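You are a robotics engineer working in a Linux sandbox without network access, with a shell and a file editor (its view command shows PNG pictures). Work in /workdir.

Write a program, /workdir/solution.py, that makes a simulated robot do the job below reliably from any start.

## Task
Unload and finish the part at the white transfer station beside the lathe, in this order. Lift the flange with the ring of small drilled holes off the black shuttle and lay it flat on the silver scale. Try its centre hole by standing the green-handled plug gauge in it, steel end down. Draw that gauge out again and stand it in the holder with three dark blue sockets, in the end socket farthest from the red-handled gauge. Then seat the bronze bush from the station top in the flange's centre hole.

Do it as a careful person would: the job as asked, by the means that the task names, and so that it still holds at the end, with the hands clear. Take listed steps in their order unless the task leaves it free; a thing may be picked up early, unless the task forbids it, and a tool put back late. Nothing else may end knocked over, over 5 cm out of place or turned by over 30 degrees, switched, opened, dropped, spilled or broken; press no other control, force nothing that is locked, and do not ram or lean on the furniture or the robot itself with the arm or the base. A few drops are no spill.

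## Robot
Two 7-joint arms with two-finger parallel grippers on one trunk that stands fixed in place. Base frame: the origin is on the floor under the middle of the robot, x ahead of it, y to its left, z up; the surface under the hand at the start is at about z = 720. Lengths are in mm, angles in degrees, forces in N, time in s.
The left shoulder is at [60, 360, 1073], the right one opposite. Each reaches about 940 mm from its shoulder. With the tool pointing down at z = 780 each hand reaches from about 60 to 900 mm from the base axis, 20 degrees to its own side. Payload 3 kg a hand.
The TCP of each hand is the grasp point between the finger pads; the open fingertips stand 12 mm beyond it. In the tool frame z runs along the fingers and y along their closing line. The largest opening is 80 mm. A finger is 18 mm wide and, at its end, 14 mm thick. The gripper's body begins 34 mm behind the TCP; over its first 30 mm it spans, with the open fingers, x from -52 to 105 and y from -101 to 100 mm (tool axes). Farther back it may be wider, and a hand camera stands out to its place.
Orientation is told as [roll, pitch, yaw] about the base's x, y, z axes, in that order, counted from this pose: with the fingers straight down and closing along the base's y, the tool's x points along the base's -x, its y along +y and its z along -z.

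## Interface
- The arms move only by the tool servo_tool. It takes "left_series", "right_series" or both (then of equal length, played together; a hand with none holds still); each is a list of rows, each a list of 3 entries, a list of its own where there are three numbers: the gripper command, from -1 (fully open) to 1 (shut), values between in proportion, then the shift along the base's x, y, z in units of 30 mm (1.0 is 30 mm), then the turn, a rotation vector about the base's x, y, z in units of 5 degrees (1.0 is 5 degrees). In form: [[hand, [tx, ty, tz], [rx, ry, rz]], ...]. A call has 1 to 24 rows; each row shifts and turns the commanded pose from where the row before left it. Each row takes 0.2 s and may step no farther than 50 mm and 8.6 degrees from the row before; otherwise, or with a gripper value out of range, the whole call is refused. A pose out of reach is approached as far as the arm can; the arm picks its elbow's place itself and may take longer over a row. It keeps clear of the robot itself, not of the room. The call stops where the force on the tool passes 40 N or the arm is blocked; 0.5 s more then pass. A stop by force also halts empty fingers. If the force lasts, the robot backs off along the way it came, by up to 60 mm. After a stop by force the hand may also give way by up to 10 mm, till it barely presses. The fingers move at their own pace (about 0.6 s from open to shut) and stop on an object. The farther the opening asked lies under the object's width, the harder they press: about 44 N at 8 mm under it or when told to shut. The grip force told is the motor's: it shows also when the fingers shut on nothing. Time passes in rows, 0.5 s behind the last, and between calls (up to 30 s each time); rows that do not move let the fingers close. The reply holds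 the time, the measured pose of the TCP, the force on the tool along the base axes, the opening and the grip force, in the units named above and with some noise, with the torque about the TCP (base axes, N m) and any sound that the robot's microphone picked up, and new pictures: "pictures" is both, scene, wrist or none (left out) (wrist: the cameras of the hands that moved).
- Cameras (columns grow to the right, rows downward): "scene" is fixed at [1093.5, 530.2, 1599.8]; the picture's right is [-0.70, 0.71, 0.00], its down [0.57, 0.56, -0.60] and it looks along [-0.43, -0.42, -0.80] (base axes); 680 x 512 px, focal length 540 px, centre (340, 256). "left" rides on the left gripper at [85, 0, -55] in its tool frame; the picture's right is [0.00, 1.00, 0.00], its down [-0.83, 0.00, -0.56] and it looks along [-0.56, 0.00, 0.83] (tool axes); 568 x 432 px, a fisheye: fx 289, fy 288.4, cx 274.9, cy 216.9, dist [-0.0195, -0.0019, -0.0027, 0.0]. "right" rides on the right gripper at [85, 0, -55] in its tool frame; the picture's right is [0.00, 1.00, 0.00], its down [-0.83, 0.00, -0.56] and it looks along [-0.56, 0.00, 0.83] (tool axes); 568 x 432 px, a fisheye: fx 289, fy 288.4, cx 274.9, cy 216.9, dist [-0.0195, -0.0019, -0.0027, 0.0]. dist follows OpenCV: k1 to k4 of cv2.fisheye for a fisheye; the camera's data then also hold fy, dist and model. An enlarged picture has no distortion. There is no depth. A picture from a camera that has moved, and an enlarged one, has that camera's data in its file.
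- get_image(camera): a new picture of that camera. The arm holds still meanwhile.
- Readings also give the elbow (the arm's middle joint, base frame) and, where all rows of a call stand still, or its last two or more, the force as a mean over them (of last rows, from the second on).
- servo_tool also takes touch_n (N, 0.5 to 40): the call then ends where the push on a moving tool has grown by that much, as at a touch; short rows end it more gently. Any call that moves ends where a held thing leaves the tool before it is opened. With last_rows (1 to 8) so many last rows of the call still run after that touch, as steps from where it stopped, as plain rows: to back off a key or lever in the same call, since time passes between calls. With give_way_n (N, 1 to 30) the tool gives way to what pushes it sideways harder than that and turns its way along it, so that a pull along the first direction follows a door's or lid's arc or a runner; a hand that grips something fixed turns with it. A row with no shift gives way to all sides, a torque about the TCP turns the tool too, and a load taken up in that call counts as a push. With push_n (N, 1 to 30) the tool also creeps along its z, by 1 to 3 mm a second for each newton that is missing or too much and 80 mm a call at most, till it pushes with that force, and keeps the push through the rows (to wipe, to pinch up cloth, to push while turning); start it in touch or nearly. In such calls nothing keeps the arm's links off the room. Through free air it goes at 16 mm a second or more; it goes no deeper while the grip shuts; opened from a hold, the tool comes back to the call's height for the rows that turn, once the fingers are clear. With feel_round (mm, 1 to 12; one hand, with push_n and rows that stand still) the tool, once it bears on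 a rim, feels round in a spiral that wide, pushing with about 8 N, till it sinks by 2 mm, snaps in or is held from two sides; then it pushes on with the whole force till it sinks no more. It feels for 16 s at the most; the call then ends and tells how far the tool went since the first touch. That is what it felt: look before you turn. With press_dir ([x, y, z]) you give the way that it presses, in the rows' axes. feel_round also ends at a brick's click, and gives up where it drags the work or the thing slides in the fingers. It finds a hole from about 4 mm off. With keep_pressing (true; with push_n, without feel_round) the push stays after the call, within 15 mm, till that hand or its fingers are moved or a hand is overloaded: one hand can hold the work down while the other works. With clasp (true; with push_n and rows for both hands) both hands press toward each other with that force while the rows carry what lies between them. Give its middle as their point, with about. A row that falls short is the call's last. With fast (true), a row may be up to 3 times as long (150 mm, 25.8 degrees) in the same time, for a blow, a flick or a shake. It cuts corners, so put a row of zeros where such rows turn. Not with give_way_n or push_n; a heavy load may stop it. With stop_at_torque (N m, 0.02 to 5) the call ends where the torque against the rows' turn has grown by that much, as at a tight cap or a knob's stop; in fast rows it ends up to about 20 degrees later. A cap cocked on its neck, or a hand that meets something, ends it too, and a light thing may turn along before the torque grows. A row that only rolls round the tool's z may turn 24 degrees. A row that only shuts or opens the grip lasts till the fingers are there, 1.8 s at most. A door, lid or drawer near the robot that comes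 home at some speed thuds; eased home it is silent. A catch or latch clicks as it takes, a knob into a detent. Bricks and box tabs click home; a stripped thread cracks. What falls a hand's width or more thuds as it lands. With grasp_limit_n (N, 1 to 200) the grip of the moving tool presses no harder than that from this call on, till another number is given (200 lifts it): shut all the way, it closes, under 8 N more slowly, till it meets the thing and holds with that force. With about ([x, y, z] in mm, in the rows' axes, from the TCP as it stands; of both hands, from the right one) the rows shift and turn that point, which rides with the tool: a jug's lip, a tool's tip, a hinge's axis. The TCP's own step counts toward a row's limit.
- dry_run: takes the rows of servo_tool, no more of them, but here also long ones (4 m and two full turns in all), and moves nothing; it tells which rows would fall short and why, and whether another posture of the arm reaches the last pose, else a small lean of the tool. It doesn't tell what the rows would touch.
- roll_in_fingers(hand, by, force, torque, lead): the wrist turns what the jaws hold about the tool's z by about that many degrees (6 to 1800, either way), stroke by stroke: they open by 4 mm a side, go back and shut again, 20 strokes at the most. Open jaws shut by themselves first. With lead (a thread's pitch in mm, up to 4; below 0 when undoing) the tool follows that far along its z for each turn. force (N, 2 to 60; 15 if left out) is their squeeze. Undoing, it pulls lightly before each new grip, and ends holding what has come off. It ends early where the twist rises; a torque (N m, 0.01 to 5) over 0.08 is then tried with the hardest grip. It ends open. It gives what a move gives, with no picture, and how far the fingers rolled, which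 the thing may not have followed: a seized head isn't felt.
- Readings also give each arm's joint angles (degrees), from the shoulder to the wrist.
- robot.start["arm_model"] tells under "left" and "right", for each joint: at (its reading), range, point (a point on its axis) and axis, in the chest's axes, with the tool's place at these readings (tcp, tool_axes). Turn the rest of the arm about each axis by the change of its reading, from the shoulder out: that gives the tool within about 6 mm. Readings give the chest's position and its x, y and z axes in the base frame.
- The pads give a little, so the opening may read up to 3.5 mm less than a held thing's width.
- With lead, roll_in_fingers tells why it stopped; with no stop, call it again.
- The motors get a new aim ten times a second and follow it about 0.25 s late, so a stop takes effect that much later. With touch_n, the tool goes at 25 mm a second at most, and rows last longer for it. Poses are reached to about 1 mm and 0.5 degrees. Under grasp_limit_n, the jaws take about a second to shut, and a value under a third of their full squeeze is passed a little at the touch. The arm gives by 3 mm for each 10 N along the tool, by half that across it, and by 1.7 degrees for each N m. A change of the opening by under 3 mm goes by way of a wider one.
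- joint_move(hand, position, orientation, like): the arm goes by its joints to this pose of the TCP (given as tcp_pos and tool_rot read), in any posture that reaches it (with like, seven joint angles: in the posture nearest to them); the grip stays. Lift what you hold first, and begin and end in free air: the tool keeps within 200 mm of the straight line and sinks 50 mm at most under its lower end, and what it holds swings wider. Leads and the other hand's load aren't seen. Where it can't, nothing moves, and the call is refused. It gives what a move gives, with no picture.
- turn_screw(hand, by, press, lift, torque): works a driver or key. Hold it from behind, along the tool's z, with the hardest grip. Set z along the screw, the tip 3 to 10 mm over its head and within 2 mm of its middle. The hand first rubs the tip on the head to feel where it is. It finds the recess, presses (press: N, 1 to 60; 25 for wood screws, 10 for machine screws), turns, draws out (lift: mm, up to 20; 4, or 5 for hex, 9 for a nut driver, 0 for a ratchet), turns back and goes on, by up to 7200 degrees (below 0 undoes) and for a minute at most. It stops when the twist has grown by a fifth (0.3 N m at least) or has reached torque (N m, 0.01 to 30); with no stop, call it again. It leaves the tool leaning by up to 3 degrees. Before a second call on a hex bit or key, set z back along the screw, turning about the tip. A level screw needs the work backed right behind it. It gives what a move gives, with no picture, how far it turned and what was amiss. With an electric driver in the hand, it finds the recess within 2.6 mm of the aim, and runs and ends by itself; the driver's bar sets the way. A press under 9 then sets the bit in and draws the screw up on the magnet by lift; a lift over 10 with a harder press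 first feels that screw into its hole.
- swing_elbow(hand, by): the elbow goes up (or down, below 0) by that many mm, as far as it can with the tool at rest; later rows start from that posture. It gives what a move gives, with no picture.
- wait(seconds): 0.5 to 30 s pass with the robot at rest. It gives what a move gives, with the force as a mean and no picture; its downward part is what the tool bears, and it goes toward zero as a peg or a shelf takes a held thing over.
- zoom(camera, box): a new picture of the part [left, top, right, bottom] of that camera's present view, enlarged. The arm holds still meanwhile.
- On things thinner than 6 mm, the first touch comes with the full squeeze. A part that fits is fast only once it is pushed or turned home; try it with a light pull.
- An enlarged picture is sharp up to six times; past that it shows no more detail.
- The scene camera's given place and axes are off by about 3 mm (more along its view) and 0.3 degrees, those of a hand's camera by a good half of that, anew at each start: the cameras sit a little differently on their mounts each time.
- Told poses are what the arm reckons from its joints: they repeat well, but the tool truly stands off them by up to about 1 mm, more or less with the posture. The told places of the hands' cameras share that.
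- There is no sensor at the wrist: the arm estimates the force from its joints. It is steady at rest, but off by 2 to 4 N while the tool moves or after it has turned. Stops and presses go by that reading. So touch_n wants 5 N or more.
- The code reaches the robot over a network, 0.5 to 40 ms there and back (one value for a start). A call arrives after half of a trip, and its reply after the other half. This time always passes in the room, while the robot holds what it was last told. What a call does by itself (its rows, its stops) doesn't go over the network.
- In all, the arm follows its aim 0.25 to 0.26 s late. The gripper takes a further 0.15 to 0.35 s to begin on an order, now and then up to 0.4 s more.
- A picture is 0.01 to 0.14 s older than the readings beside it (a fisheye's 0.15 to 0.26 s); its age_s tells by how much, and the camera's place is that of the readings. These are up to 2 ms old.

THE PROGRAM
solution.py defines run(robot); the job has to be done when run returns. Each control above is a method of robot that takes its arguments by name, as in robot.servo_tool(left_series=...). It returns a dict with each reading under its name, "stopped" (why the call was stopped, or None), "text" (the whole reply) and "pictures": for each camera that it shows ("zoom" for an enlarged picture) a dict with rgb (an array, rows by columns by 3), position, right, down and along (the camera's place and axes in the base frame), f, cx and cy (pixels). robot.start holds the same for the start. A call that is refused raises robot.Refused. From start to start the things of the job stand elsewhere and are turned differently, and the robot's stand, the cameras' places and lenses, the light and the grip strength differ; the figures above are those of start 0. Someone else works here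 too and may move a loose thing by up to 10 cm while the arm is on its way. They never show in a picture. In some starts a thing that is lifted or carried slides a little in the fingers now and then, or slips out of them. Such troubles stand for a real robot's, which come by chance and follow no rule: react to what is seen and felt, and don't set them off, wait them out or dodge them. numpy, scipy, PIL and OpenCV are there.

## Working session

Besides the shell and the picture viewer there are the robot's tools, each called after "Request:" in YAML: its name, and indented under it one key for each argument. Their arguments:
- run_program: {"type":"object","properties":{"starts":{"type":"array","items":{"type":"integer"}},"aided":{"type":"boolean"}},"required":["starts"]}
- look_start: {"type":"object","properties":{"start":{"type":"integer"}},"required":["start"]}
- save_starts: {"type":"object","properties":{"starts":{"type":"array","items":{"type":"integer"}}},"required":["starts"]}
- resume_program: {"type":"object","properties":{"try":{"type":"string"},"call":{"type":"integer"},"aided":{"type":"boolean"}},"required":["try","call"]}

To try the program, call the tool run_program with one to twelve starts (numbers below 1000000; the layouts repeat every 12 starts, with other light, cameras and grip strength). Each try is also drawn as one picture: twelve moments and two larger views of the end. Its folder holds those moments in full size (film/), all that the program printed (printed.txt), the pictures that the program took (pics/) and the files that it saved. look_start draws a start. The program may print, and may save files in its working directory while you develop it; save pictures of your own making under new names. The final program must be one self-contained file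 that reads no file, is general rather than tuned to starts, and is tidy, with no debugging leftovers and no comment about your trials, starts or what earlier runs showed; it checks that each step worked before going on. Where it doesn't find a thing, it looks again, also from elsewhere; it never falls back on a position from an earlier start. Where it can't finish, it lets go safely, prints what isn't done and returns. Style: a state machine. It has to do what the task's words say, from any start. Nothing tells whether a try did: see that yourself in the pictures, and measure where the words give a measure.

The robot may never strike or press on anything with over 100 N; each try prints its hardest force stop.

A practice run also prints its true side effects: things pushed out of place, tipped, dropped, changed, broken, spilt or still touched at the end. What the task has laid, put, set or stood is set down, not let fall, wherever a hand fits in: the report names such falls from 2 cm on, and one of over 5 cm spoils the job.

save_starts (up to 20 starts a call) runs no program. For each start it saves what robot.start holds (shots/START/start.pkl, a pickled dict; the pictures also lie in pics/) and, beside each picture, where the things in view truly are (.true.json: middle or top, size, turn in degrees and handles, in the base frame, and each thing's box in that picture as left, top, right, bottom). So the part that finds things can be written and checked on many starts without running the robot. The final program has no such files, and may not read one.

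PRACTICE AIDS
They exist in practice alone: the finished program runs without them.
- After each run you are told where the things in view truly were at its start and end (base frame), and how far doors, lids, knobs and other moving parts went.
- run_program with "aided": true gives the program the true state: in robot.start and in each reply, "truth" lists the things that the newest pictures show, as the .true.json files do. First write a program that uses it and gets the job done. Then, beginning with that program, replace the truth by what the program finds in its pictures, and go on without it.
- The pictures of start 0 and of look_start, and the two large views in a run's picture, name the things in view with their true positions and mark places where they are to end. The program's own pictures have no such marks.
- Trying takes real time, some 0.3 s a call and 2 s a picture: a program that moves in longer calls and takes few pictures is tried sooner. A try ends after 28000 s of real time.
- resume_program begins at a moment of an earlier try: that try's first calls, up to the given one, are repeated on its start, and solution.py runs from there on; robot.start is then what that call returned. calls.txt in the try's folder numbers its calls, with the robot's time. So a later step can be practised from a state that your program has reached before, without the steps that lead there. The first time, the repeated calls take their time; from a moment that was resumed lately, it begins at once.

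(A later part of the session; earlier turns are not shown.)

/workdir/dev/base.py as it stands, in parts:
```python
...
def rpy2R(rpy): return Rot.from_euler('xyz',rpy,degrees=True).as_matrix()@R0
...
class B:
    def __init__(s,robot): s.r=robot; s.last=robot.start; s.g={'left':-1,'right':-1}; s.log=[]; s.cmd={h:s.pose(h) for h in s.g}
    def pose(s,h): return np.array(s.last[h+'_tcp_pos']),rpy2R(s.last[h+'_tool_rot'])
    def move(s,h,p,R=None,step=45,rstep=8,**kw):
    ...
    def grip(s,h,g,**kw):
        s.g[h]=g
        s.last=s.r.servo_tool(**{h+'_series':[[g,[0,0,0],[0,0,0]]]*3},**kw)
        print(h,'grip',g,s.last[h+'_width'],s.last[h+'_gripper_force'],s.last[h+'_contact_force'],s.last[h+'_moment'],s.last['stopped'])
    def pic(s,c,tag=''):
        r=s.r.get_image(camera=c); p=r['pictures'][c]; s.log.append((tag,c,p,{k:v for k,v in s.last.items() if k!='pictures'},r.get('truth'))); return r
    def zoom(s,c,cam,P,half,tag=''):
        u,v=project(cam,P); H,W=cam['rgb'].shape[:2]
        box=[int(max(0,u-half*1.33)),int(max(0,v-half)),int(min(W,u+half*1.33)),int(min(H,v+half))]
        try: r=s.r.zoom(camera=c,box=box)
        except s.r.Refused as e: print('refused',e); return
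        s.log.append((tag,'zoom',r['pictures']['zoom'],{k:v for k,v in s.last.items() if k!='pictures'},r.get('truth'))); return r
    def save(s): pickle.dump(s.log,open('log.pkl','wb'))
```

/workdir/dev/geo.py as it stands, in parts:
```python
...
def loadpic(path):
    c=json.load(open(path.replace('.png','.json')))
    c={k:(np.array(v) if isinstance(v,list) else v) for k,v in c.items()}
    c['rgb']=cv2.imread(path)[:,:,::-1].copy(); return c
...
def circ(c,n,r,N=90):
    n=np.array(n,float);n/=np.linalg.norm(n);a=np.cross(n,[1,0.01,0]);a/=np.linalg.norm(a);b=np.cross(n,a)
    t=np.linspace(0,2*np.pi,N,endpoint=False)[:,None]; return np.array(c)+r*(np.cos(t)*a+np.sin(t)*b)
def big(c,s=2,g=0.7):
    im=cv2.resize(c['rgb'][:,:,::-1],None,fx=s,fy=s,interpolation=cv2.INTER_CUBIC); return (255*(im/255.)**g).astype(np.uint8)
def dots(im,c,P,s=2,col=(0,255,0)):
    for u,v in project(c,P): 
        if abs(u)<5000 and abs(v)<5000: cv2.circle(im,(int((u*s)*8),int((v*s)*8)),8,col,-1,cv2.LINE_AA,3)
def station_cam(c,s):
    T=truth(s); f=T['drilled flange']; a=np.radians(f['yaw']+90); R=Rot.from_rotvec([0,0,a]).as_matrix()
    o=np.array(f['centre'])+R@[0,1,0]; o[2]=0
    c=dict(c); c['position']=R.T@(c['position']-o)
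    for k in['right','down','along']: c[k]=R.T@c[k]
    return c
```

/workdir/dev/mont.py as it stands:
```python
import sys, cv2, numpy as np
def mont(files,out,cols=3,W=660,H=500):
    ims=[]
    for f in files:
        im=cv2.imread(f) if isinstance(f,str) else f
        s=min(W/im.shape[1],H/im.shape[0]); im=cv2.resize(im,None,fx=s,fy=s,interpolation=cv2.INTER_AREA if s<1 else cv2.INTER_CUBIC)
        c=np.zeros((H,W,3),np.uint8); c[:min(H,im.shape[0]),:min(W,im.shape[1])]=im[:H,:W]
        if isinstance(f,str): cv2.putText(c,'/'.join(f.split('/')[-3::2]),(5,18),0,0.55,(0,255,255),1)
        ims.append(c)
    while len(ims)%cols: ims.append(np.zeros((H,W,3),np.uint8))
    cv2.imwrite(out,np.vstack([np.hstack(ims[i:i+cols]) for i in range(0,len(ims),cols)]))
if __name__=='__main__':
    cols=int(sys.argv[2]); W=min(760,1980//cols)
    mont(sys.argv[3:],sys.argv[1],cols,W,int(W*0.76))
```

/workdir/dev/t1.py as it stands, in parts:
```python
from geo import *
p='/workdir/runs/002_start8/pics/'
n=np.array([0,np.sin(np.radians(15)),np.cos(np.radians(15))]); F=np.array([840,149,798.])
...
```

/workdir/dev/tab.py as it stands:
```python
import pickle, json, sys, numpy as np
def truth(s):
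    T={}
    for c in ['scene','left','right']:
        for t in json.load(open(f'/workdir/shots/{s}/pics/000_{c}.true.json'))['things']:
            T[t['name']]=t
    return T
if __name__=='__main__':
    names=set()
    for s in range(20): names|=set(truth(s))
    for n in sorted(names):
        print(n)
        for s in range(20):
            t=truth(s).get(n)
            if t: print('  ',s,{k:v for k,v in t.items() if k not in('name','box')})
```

```bash
cd /workdir; d=$(ls -d runs/* | tail -1); head -20 $d/printed.txt | cut -c1-240; python3 dev/mont.py dev/a.png 5 $(ls $d/pics/*.png | grep -v 000_)
```

```text
left move [787. 346. 923.] -> [786.6, 347.9, 923.7] [-23.5, 4.1, 59.3] F [-2.0, 0.8, 0.8] M [-0.05, -0.18, 0.07] w 80.0 
left move [801. 332. 846.] -> [801.6, 332.0, 848.0] [-23.7, 3.9, 59.3] F [-0.5, 0.7, 1.2] M [0.29, -0.23, 0.04] w 80.0 
    [([771.0, 346.0, 798.0], 15, -45.0)]
left move [804. 329. 832.] -> [804.1, 329.7, 832.4] [-23.7, 3.9, 59.6] F [-0.2, 0.3, 1.7] M [-0.12, 0.12, 0.12] w 80.0 
    [([771.0, 346.0, 798.0], 15, -45.0)]
left move [808. 327. 834.] -> [808.1, 327.4, 833.5] [-23.7, 3.9, 59.6] F [-1.2, 0.0, -0.6] M [-0.04, -0.17, -0.04] w 80.0 
    [([771.0, 346.0, 798.0], 15, -45.0)]
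left move [811. 325. 828.] -> [810.6, 325.3, 828.7] [-14.6, 3.8, 59.5] F [1.5, -1.0, 0.2] M [0.1, 0.11, 0.09] w 80.0 
    [([771.0, 346.0, 798.0], 15, -45.0)]
left move [813. 322. 815.] -> [813.4, 323.2, 814.8] [-14.6, 3.8, 59.5] F [0.2, -0.4, 0.7] M [0.01, 0.15, 0.05] w 80.0 
    [([771.0, 346.0, 798.0], 15, -45.0)]
left grip 1 77.1 21.9 [0.2, -0.1, 0.7] [-0.06, 0.16, -0.04] None
left grip 1 77.1 22.1 [0.1, -0.1, 0.5] [-0.05, 0.16, -0.03] None
    [([770.0, 346.0, 798.0], 15, -45.0)]
left move [814. 323. 820.] -> [813.0, 324.2, 817.5] [-15.2, 3.8, 59.5] F [0.6, -0.4, -7.3] M [-0.15, -0.06, -0.07] w 77.1 
[0.7, -0.2, -7.3] [-0.17, -0.08, -0.06]
    [([770.0, 347.0, 801.0], 15, -45.0)]
left move [814. 323. 825.] -> [812.6, 324.4, 823.9] [-14.5, 4.0, 59.5] F [1.3, -0.7, -7.0] M [-0.12, 0.06, -0.01] w 77.1 
[1.2, -0.7, -7.3] [-0.12, 0.03, -0.01]
    [([770.0, 348.0, 807.0], 15, -45.0)]
```

View /workdir/dev/a.png

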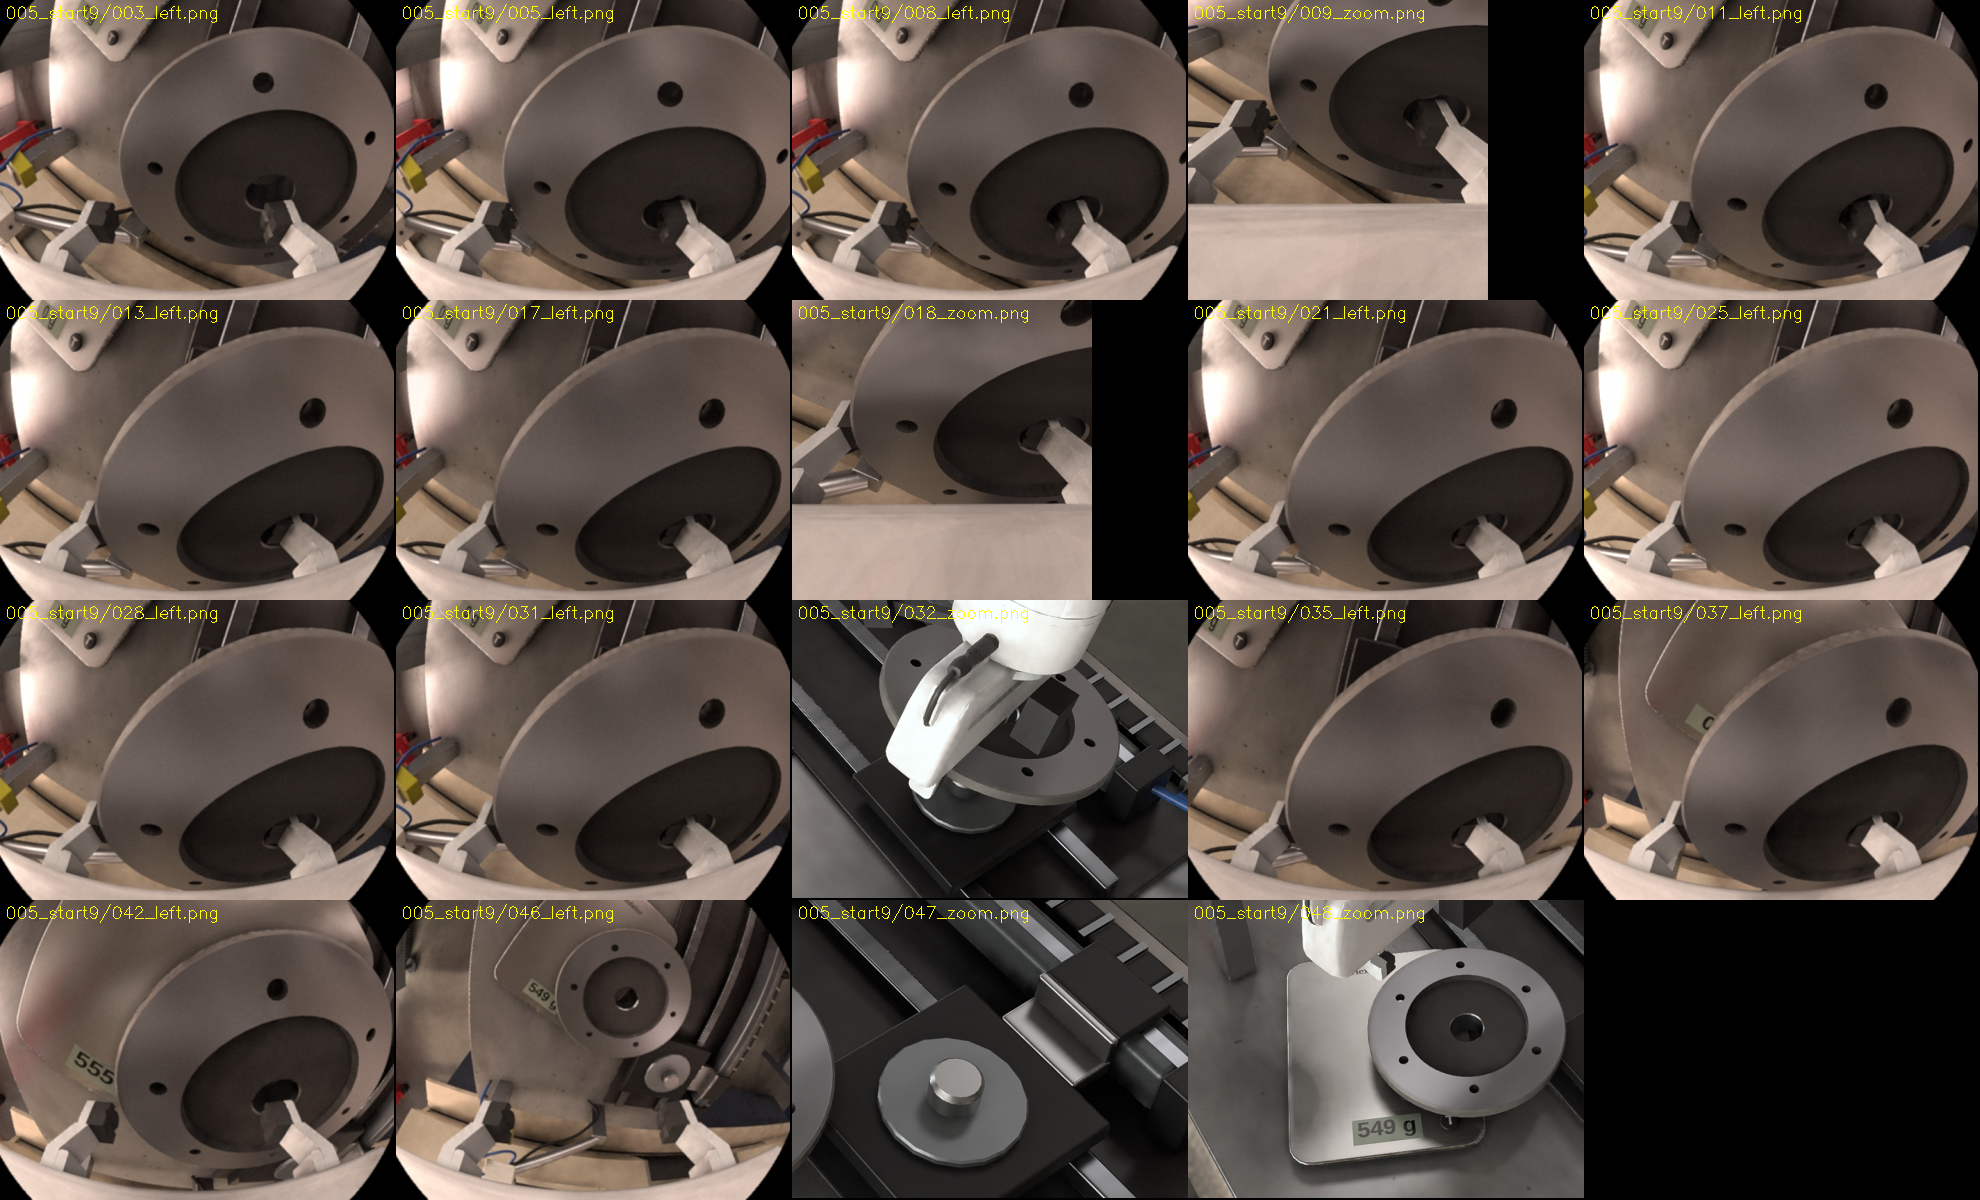

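```bash
cd /workdir; cat dev/base.py > solution.py; cat >> solution.py <<'E'
def run(robot):
    b=B(robot)
    T={t['name']:t for t in robot.start['truth']}
    sc=robot.start['pictures']['scene']
    F=np.array([770.8,346.1,798]); a=T['drilled flange']['yaw']+90
    Rs=Rot.from_euler('z',a,degrees=True).as_matrix()
    Rt=Rs@Rot.from_euler('x',-15,degrees=True).as_matrix()@Rs.T
    n=Rt[:,2]
    h='left'
    def look(name='drilled flange',z=None,half=70,scene=False):
        r=b.pic(h)
        for t in r['truth']: T[t['name']]=t
        if z is not None: b.zoom(h,r['pictures'][h],z,half)
        if scene:
            r=b.zoom('scene',sc,b.pose(h)[0],70)
            for t in r['truth']: T[t['name']]=t
        print('   ',[(t['centre'],t['tilt'],t['yaw']) for t in T.values() if t['name'] in(name,'drilled flange')])
    yaw=71
    Rg=Rt@rpy2R([0,0,yaw])
    rad=Rg[:,1]
    def pose(r,z,tilt):
        R=Rot.from_rotvec(np.cross(rad,n)*np.radians(tilt)).as_matrix()@Rg
        tip=F+rad*r+n*z
        return tip-R@[0,-40,12],R
    print(robot.dry_run(left_series=[[-1,[5,0,-3],[0,0,0]],[-1,[15,0,0],[0,0,0]]]))
    b.move('right',[420,-480,1080],rpy2R([0,0,0]))
    b.move(h,*pose(11.5,100,0))
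    b.move(h,*pose(11.5,22,0))
    look()
    b.move(h,*pose(11.5,-8,0),step=2,rstep=1,touch_n=6)
    b.grip(h,1)
    p=b.pose(h)[0]
    b.move(h,p+[0,0,25],Rg,step=5)
    R=rpy2R([0,0,yaw])
    b.move(h,p+[0,0,50],R,step=5,rstep=2)
    S=np.array(T['parts scale']['centre'])
    q=S+R[:,1]*51; q[2]=p[2]+50
    b.move(h,q,R,step=20)
    q[2]=738+8+12+15
    b.move(h,q,R,step=15)
    look()
    q[2]-=20
    b.move(h,q,R,step=2,touch_n=8)
    b.grip(h,-1)
    q[2]+=50
    b.move(h,q,R,step=3)
    q[2]=980
    b.move(h,q,R)
    look()
    Z=np.array([0,0,1.])
    g='green plug gauge'
    R=rpy2R([0,20,-170])
    b.move(h,[600,150,1000],rpy2R([0,0,-50]))
    G=np.array(T[g]['centre']); G[2]=812
    b.move(h,G+Z*180,R); look(g)
    G=np.array(T[g]['centre']); G[2]=812
    b.move(h,G+Z*50,R); look(g,G-Z*30,80)
    b.move(h,G,R,step=10)
    look(g,G-Z*30,110)
    b.grip(h,1); look(g,G-Z*30,110)
    b.move(h,G+Z*100,R,step=15); look(g)
    R=rpy2R([0,20,-199])
    H=np.array(T['drilled flange']['centre']); H[2]=764+92
    b.move(h,H+Z*56,R,step=25)
    b.move(h,H+Z*6,R,step=10); look(g,H-Z*85,50,True)
    b.move(h,H-Z*30,R,step=2,touch_n=6); look(g)
    b.grip(h,-0.2); look(g,H-Z*50,100,True)
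    b.grip(h,1)
    b.move(h,H+Z*6,R,step=3); look(g)
    b.move(h,H+Z*56,R,step=15)
    K=np.array(T['left gauge socket']['top']); K[2]=753+92
    R=rpy2R([0,20,-180])
    b.move(h,K+Z*67,R,step=25); look(g)
    b.move(h,K+Z*8,R,step=10); look(g,K-Z*85,70)
    b.move(h,K-Z*30,R,step=2,touch_n=6)
    b.grip(h,-0.5); look(g)
    b.move(h,K+Z*120,R,step=15); look(g)
    g='bronze bush'
    R=rpy2R([0,20,-250])
    G=np.array(T[g]['centre']); G[2]=750
    b.move(h,G+Z*220,R); look(g,G,40)
    b.pic('scene')
    b.save()
E
```

```text
(no output)
```

Request:
run_program:
  starts: [9]
  aided: true

```text
start 9: the program ran to its end; ended at 71 s after 60 calls; force stops 0; side effects: none; picture: runs/006_start9/film.png
truly, at the start (base frame, mm): drilled flange middle [771.0, 346.0, 798.0], turned -45.0 degrees; parts scale middle [810.0, 101.0, 729.0], turned 108.0 degrees; green plug gauge middle [356.0, 100.0, 777.0], turned 7.0 degrees; drilled flange bore top [774.0, 343.0, 783.0], turned 11.0 degrees; left gauge socket top [468.0, -29.0, 728.0], turned -45.0 degrees; bronze bush middle [603.0, -47.0, 734.0], turned -150.0 degrees; red plug gauge middle [550.0, -112.0, 785.0], turned -45.0 degrees; shuttle middle [771.0, 347.0, 757.0], slid to 0.0 (shut 0.0, open 340.0); gauge holder middle [509.0, -70.0, 736.0], turned -45.0 degrees; socket middle [296.0, 115.0, 734.0], turned -45.0 degrees
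truly, at the end (base frame, mm): drilled flange middle [811.0, 102.0, 754.0], turned -46.0 degrees; parts scale middle [810.0, 101.0, 729.0], turned 108.0 degrees; green plug gauge middle [467.0, -29.0, 785.0], turned 0.0 degrees; drilled flange bore top [811.0, 102.0, 738.0], turned 9.0 degrees; left gauge socket top [468.0, -29.0, 728.0], turned -45.0 degrees; bronze bush middle [603.0, -47.0, 734.0], turned -150.0 degrees; red plug gauge middle [550.0, -112.0, 785.0], turned -45.0 degrees; gauge holder middle [509.0, -70.0, 736.0], turned -45.0 degrees; socket middle [296.0, 115.0, 734.0], turned -45.0 degrees; parts scale tare button middle [874.0, 181.0, 739.0], slid to -0.0 (shut 0.0, open 2.0)
truly, parts that move: shuttle slides from 0 (shut) to 340 (open) mm: 0 at the start, 0 to 0 on the way, 0 at the end; parts scale tare button slides from 0 (shut) to 2 (open) mm: -0 at the start, -0 to -0 on the way, -0 at the end; station air cock turns from 0 (shut) to 90 (open) degrees: 90 at the start, 90 to 90 on the way, 90 at the end; shuttle valve turns from -40 (shut) to 40 (open) degrees: -40 at the start, -40 to -40 on the way, -40 at the end
0, -45.0), ([356.0, 99.0, 778.0], 0, 10.0)]
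left move [356. 100. 912.] -> [356.9, 100.2, 910.3] [0.5, 20.3, -170.0] F [3.5, 2.0, -5.2] M [-0.53, 0.44, -0.65] w 15.4 
    [([812.0, 101.0, 754.0], 0, -45.0), ([356.0, 100.0, 877.0], 0, 10.0)]
left move [812. 101. 912.] -> [813.4, 101.9, 910.1] [0.4, 20.3, 160.7] F [2.9, 2.5, -2.5] M [-0.46, 0.48, -0.84] w 15.4 
left move [812. 101. 862.] -> [813.7, 101.9, 860.0] [0.4, 20.3, 160.7] F [2.8, 1.6, -2.3] M [-0.47, 0.44, -0.68] w 15.4 
    [([812.0, 101.0, 754.0], 0, -45.0), ([813.0, 102.0, 827.0], 0, -19.0)]
left move [812. 101. 826.] -> [813.3, 101.3, 842.9] [0.5, 20.2, 160.8] F [1.0, -0.2, -3.8] M [-0.1, 0.15, -0.15] w 15.4 stopped in row 11 (left hand): the force on the tool changed by as much as was asked; the 
    [([812.0, 101.0, 754.0], 0, -45.0), ([812.0, 101.0, 810.0], 0, -19.0)]
left grip -0.2 48.6 0.0 [0.7, 1.3, -1.1] [-0.06, 0.12, 0.04] None
    [([812.0, 101.0, 754.0], 0, -45.0), ([812.0, 101.0, 795.0], 0, -18.0)]
left grip 1 15.7 22.2 [0.5, 0.3, -1.3] [-0.08, 0.13, 0.02] None
left move [812. 101. 862.] -> [812.0, 102.0, 863.0] [0.2, 20.2, 161.2] F [1.6, 1.5, -4.3] M [0.09, 0.02, -0.22] w 15.4 
    [([811.0, 102.0, 754.0], 0, -46.0), ([811.0, 102.0, 814.0], 0, -19.0)]
left move [812. 101. 912.] -> [811.9, 101.3, 913.4] [-0.1, 19.9, 161.1] F [0.8, 0.9, -3.9] M [-0.03, 0.04, -0.16] w 15.4 
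left move [468. -29. 912.] -> [468.2, -28.8, 913.5] [0.0, 19.8, -179.6] F [3.4, 0.5, -2.7] M [0.02, 0.46, -0.12] w 15.4 
    [([811.0, 102.0, 754.0], 0, -46.0), ([467.0, -29.0, 865.0], 0, 0.0)]
left move [468. -29. 853.] -> [468.5, -28.4, 853.8] [0.1, 19.8, -179.7] F [0.9, 0.0, -1.2] M [0.02, 0.15, 0.03] w 15.4 
    [([811.0, 102.0, 754.0], 0, -46.0), ([467.0, -29.0, 805.0], 0, 0.0)]
left move [468. -29. 815.] -> [469.2, -29.2, 834.2] [0.1, 19.8, -179.7] F [-1.2, -0.6, -2.4] M [0.04, -0.27, -0.02] w 15.4 stopped in row 12 (left hand): the force on the tool changed by as much as was asked; the 
left grip -0.5 59.5 0.1 [-1.2, -0.1, -1.5] [0.01, -0.22, -0.09] None
    [([811.0, 102.0, 754.0], 0, -46.0), ([467.0, -29.0, 785.0], 0, 0.0)]
left move [468. -29. 965.] -> [467.5, -28.2, 965.2] [0.2, 20.0, 179.8] F [-0.7, 0.1, -4.4] M [0.08, -0.22, -0.07] w 59.5 
    [([811.0, 102.0, 754.0], 0, -46.0), ([467.0, -29.0, 785.0], 0, 0.0)]
left move [603. -47. 970.] -> [602.1, -47.5, 970.5] [0.2, 20.2, 109.9] F [0.6, 0.4, -2.0] M [-0.04, 0.18, -0.01] w 59.5 
    [([811.0, 102.0, 754.0], 0, -46.0), ([603.0, -47.0, 734.0], 0, -150.0)]
```

```bash
cd /workdir; d=$(ls -d runs/* | tail -1); head -42 $d/printed.txt | cut -c1-700; python3 dev/mont.py dev/a.png 5 $(ls $d/pics/*.png | grep -v 000_)
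```

```text
{'stopped': None, 'text': 'left hand would fall short: row 2 (row 2: the arm is stretched; short by 270.0 mm and 0.0 degrees; no clear posture reaches the last pose from here)', 'left hand would fall short': 'row 2 (row 2: the arm is stretched; short by 270.0 mm and 0.0 degrees; no clear posture reaches the last pose from here)', 'truth': [{'name': 'drilled flange', 'centre': [771.0, 346.0, 798.0], 'size': [180.0, 180.0, 32.0], 'yaw': -45.0, 'tilt': 15, 'foot_top_z': [760.0, 836.0]}, {'name': 'parts scale', 'centre': [810.0, 101.0, 729.0], 'size': [170.0, 220.0, 18.0], 'yaw': 108.0, 'tilt': 0, 'foot_top_z': [720.0, 738.0]}, {'name': 'green plug gauge', 'centre': [356.0, 100.0, 777.0], 'size'
right move [ 420 -480 1080] -> [421.2, -480.4, 1080.5] [0.0, 0.1, 0.0] F [-0.1, -1.7, -0.4] M [0.12, -0.18, -0.01] w 80.0 
left move [703. 382. 894.] -> [703.1, 382.3, 894.0] [-13.6, 6.6, 70.3] F [-2.6, -0.3, 0.7] M [0.16, -0.4, 0.02] w 80.0 
left move [717. 368. 819.] -> [716.8, 367.2, 818.6] [-13.5, 6.5, 70.1] F [-1.9, -0.5, 0.9] M [0.34, -0.31, 0.17] w 80.0 
    [([771.0, 346.0, 798.0], 15, -45.0)]
left move [722. 362. 790.] -> [721.5, 362.9, 796.6] [-13.5, 6.5, 70.1] F [0.7, -0.7, 0.7] M [-0.01, 0.1, 0.07] w 80.0 stopped in row 13 (left hand): the force on the tool changed by as much as was asked; the 
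left grip 1 75.2 21.6 [1.1, 0.0, 0.9] [-0.19, 0.13, 0.01] None
left move [722. 363. 822.] -> [721.8, 363.3, 820.6] [-13.3, 6.5, 70.6] F [0.9, -0.1, -7.2] M [-0.03, 0.36, -0.02] w 75.2 
left move [722. 363. 846.] -> [721.7, 363.1, 846.0] [-0.2, -0.2, 71.2] F [1.0, 1.1, -7.1] M [-0.02, 0.43, 0.0] w 75.2 
left move [762. 118. 846.] -> [762.1, 117.6, 845.5] [-0.3, -0.1, 71.3] F [-1.5, 1.1, -7.0] M [0.01, 0.12, 0.02] w 75.2 
left move [762. 118. 773.] -> [762.5, 117.6, 772.6] [-0.3, -0.1, 71.3] F [1.3, -0.2, -5.3] M [0.02, 0.45, 0.03] w 75.2 
    [([812.0, 101.0, 762.0], 2, -45.0)]
left move [762. 118. 753.] -> [762.0, 117.2, 764.8] [-0.5, -0.2, 71.3] F [-0.4, 0.1, -4.7] M [0.09, 0.11, 0.08] w 75.2 stopped in row 7 (left hand): the force on the tool changed by as much as was asked; the c
left grip -1 80.0 0.1 [-1.3, 0.4, 0.0] [-0.02, -0.17, 0.09] None
left move [762. 118. 803.] -> [762.5, 117.6, 802.2] [0.4, 0.3, 70.8] F [-2.3, 0.2, -1.5] M [0.03, -0.23, -0.11] w 80.0 
left move [762. 118. 980.] -> [762.2, 117.0, 978.6] [0.4, 0.3, 70.8] F [-1.9, -0.6, -0.2] M [0.0, -0.22, -0.02] w 80.0 
    [([812.0, 101.0, 754.0], 0, -45.0)]
left move [ 600  150 1000] -> [600.9, 149.8, 998.4] [0.7, 0.0, -50.2] F [3.0, 0.4, -0.2] M [-0.11, 0.28, -0.33] w 80.0 
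left move [356. 100. 992.] -> [358.0, 99.7, 990.0] [0.5, 20.4, -170.2] F [6.1, 1.0, -0.1] M [-0.2, 0.88, -0.72] w 80.0 
    [([812.0, 101.0, 754.0], 0, -45.0), ([356.0, 100.0, 777.0], 0, 7.0)]
left move [356. 100. 862.] -> [357.9, 99.9, 860.2] [0.5, 20.4, -170.0] F [3.9, 1.2, -1.2] M [-0.47, 0.6, -0.74] w 80.0 
    [([812.0, 101.0, 754.0], 0, -45.0), ([356.0, 100.0, 777.0], 0, 7.0)]
left move [356. 100. 812.] -> [357.2, 99.7, 810.6] [0.5, 20.3, -170.0] F [4.7, 2.6, -1.9] M [-0.39, 0.7, -0.72] w 80.0 
    [([812.0, 101.0, 754.0], 0, -45.0), ([356.0, 100.0, 777.0], 0, 7.0)]
left grip 1 15.4 22.3 [4.6, 2.4, -2.0] [-0.42, 0.65, -0.76] None
    [([812.0, 101.0, 754.0], 0, -45.0), ([356.0, 99.0, 778.0], 0, 10.0)]
left move [356. 100. 912.] -> [356.9, 100.2, 910.3] [0.5, 20.3, -170.0] F [3.5, 2.0, -5.2] M [-0.53, 0.44, -0.65] w 15.4 
    [([812.0, 101.0, 754.0], 0, -45.0), ([356.0, 100.0, 877.0], 0, 10.0)]
left move [812. 101. 912.] -> [813.4, 101.9, 910.1] [0.4, 20.3, 160.7] F [2.9, 2.5, -2.5] M [-0.46, 0.48, -0.84] w 15.4 
left move [812. 101. 862.] -> [813.7, 101.9, 860.0] [0.4, 20.3, 160.7] F [2.8, 1.6, -2.3] M [-0.47, 0.44, -0.68] w 15.4 
    [([812.0, 101.0, 754.0], 0, -45.0), ([813.0, 102.0, 827.0], 0, -19.0)]
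left move [812. 101. 826.] -> [813.3, 101.3, 842.9] [0.5, 20.2, 160.8] F [1.0, -0.2, -3.8] M [-0.1, 0.15, -0.15] w 15.4 stopped in row 11 (left hand): the force on the tool changed by as much as was asked; the 
    [([812.0, 101.0, 754.0], 0, -45.0), ([812.0, 101.0, 810.0], 0, -19.0)]
left grip -0.2 48.6 0.0 [0.7, 1.3, -1.1] [-0.06, 0.12, 0.04] None
    [([812.0, 101.0, 754.0], 0, -45.0), ([812.0, 101.0, 795.0], 0, -18.0)]
left grip 1 15.7 22.2 [0.5, 0.3, -1.3] [-0.08, 0.13, 0.02] None
left move [812. 101. 862.] -> [812.0, 102.0, 863.0] [0.2, 20.2, 161.2] F [1.6, 1.5, -4.3] M [0.09, 0.02, -0.22] w 15.4 
    [([811.0, 102.0, 754.0], 0, -46.0), ([811.0, 102.0, 814.0], 0, -19.0)]
left move [812. 101. 912.] -> [811.9, 101.3, 913.4] [-0.1, 19.9, 161.1] F [0.8, 0.9, -3.9] M [-0.03, 0.04, -0.16] w 15.4 
left move [468. -29. 912.] -> [468.2, -28.8, 913.5] [0.0, 19.8, -179.6] F [3.4, 0.5, -2.7] M [0.02, 0.46, -0.12] w 15.4 
    [([811.0, 102.0, 754.0], 0, -46.0), ([467.0, -29.0, 865.0], 0, 0.0)]
left move [468. -29. 853.] -> [468.5, -28.4, 853.8] [0.1, 19.8, -179.7] F [0.9, 0.0, -1.2] M [0.02, 0.15, 0.03] w 15.4 
```

View /workdir/dev/a.png

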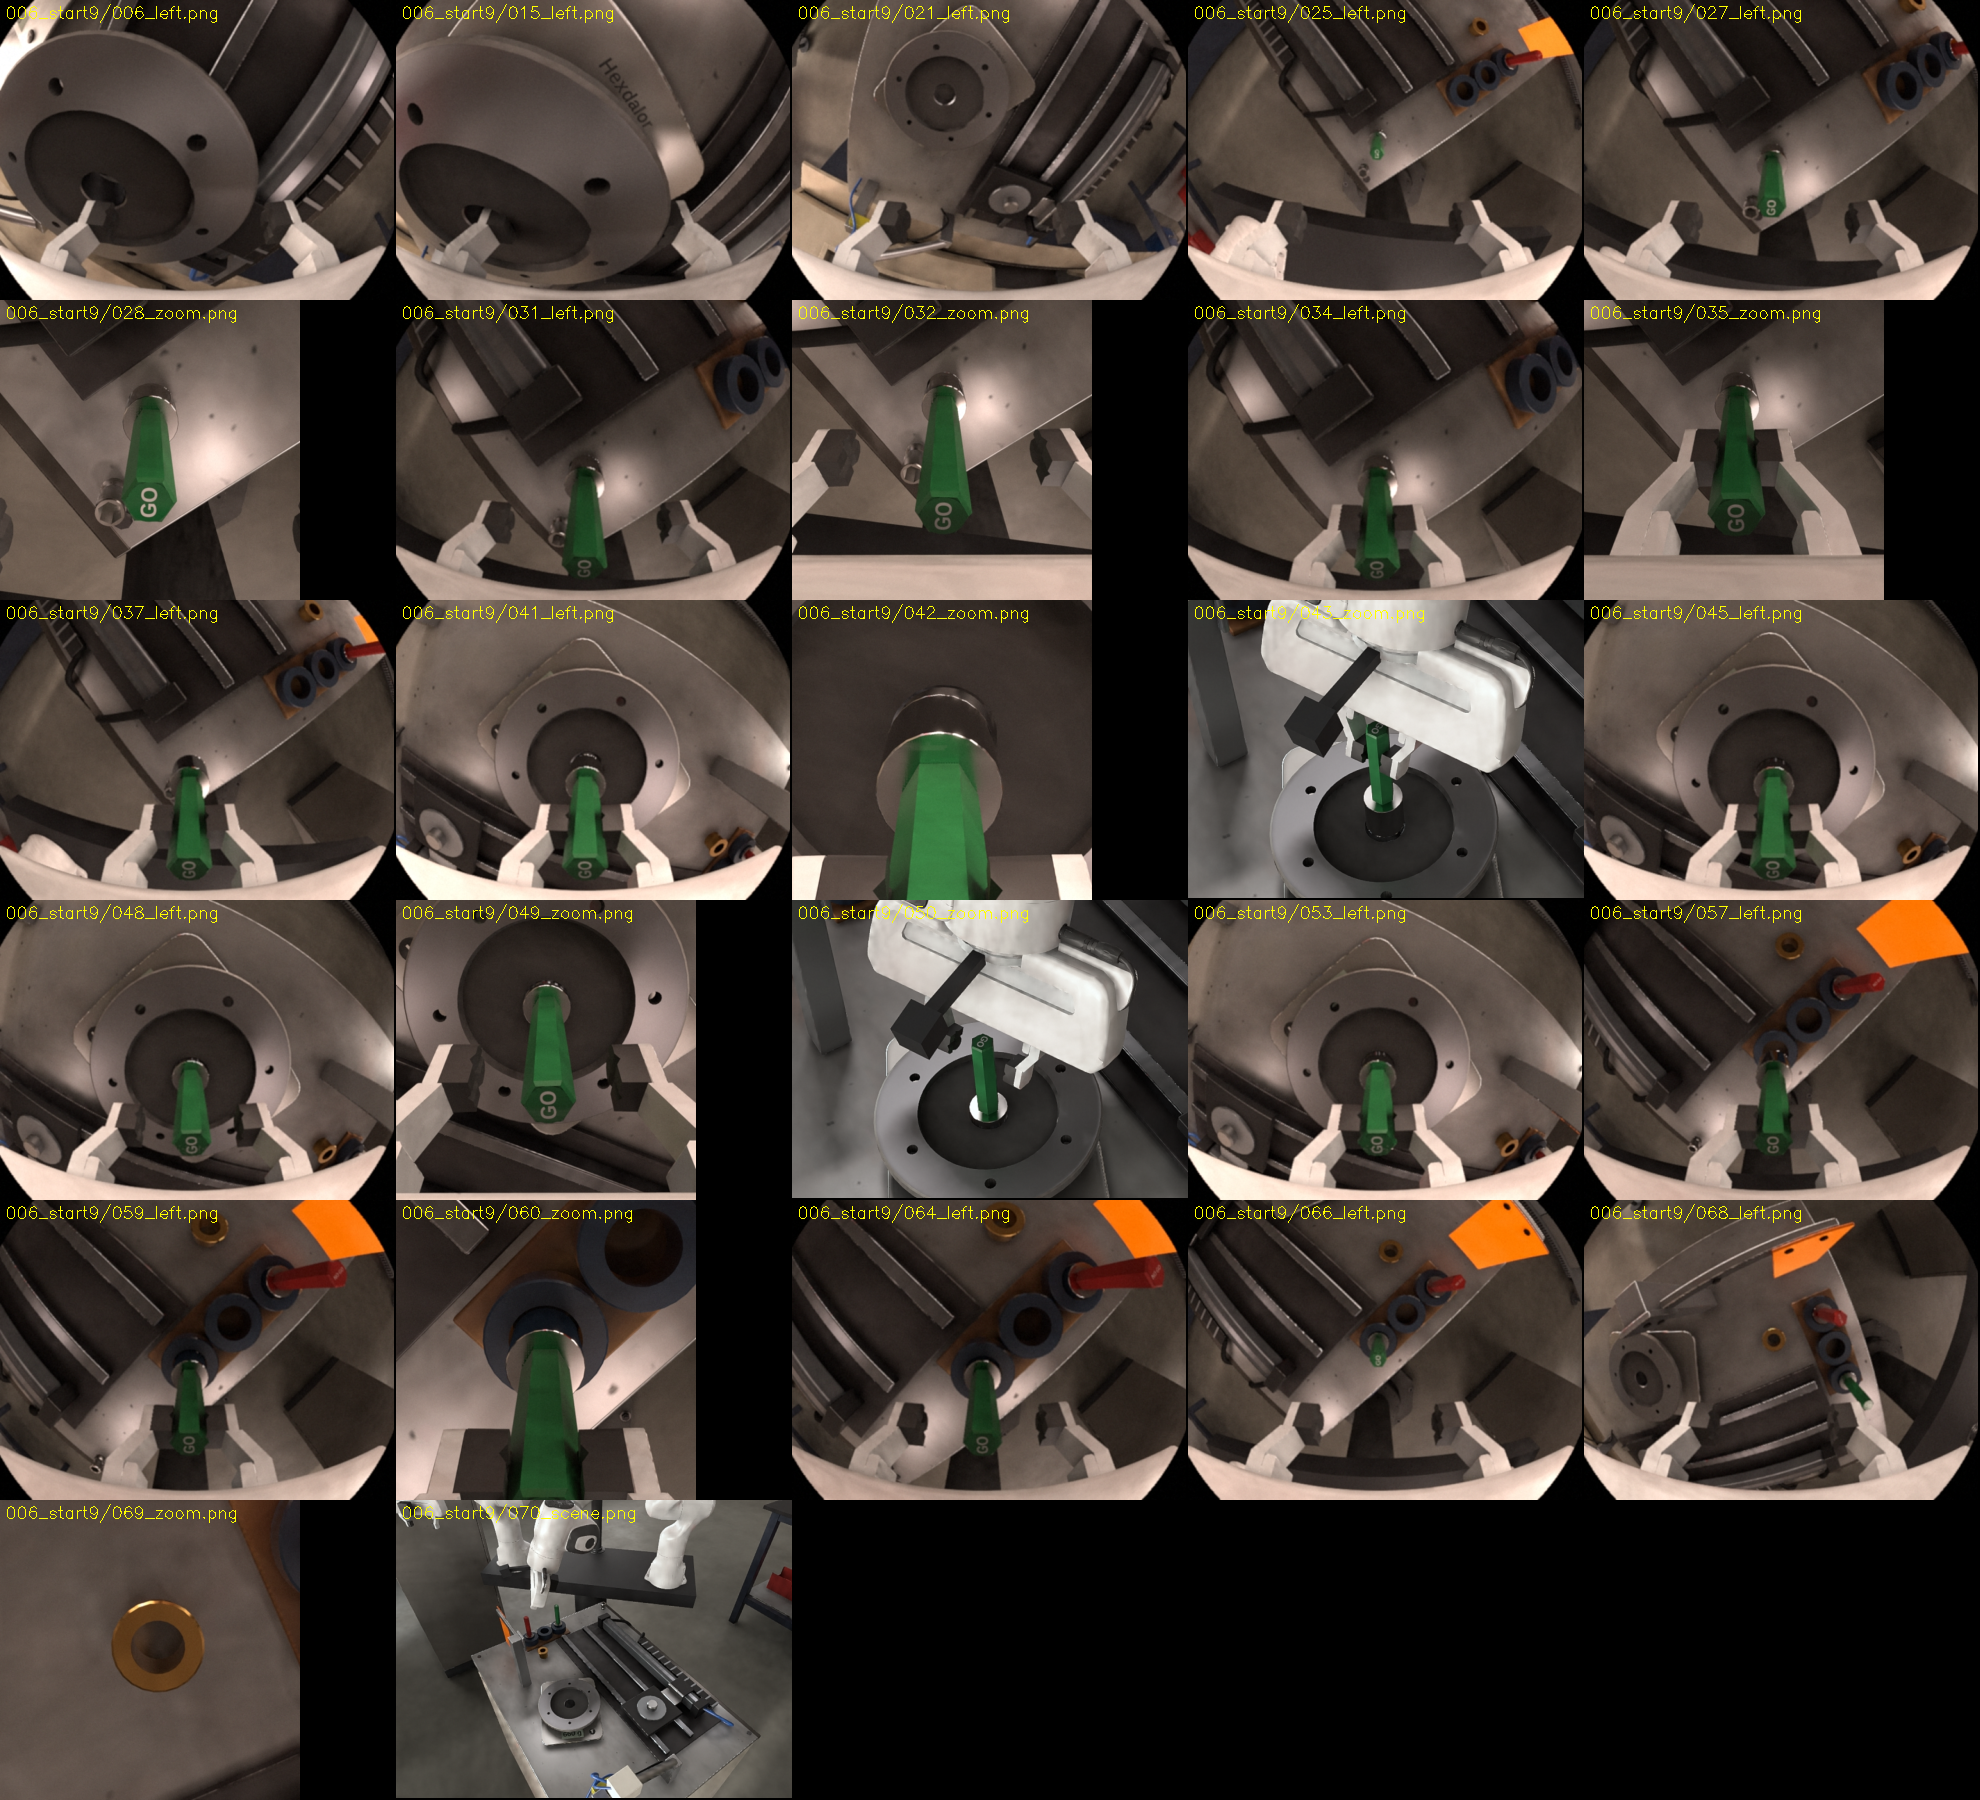

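```bash
cd /workdir/dev; cat > t4.py <<'E'
from geo import *
def boxpts(lo,hi,N=25):
    P=[]
    for a in range(3):
        for i in (0,1):
            for j in (0,1):
                p=np.zeros((N,3)); p[:,a]=np.linspace(lo[a],hi[a],N); p[:,(a+1)%3]=(lo,hi)[i][(a+1)%3]; p[:,(a+2)%3]=(lo,hi)[j][(a+2)%3]; P.append(p)
    return np.vstack(P)
BOX=[((-335,-285,720),(-305,-255,910)),((-470,-255,888),(-305,-247,908)),((-468,-258,805),(-408,-244,908)),
((-435,-95,720),(130,145,728)),((-420,-72,720),(115,-56,744)),((-420,12,720),(115,28,744)),((-60,-80,740),(60,40,758)),((-40,-40,750),(40,40,764)),((-14,-14,750),(14,14,782)),
((-408,80,720),(85,122,776)),((-30,78,750),(30,124,780)),((-260,150,720),(85,180,738)),((145,-110,720),(175,-80,797)),((140,-285,870),(192,-235,925)),((130,-315,720),(160,-285,840)),((-540,-380,715),(225,195,720))]
ims=[]
for f,s in [('006_start9/pics/068_left',9),('006_start9/pics/025_left',9),('006_start9/pics/021_left',9),('004_start0/pics/006_left',0)]:
    c=station_cam(loadpic('/workdir/runs/'+f+'.png'),s); im=big(c)
    for lo,hi in BOX: dots(im,c,boxpts(lo,hi,int(max(np.subtract(hi,lo))/10)+3))
    ims.append(im)
mont(ims,'a.png',2,990,753)
ims=[]
HB=[((-32,-101,-100),(32,100,-34)),((-52,-18,-80),(-20,18,-34)),((68,-16,-75),(105,16,-38)),((-9,0,-10),(9,14,12))]
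for run,idx in [('006_start9',[12,16]),('002_start8',[3,6]),('003_start9',[1]),('006_start9',[-1])]:
    L=pickle.load(open(f'/workdir/runs/{run}/log.pkl','rb'))
    for i in idx:
        tag,cam,c,rd,_=L[i]; im=big(c)
        for h in ['left','right']:
            p=np.array(rd[h+'_tcp_pos']); R=rpy2R(rd[h+'_tool_rot'])
            for lo,hi in HB[:3]: dots(im,c,boxpts(lo,hi,20)@R.T+p)
            for z in (-110,-160,-207,-260): dots(im,c,circ([0,0,z],[0,0,1],45)@R.T+p,col=(0,0,255))
        ims.append(im)
mont(ims,'b.png',3,660,500)
E
python3 t4.py
```

```text
(no output)
```

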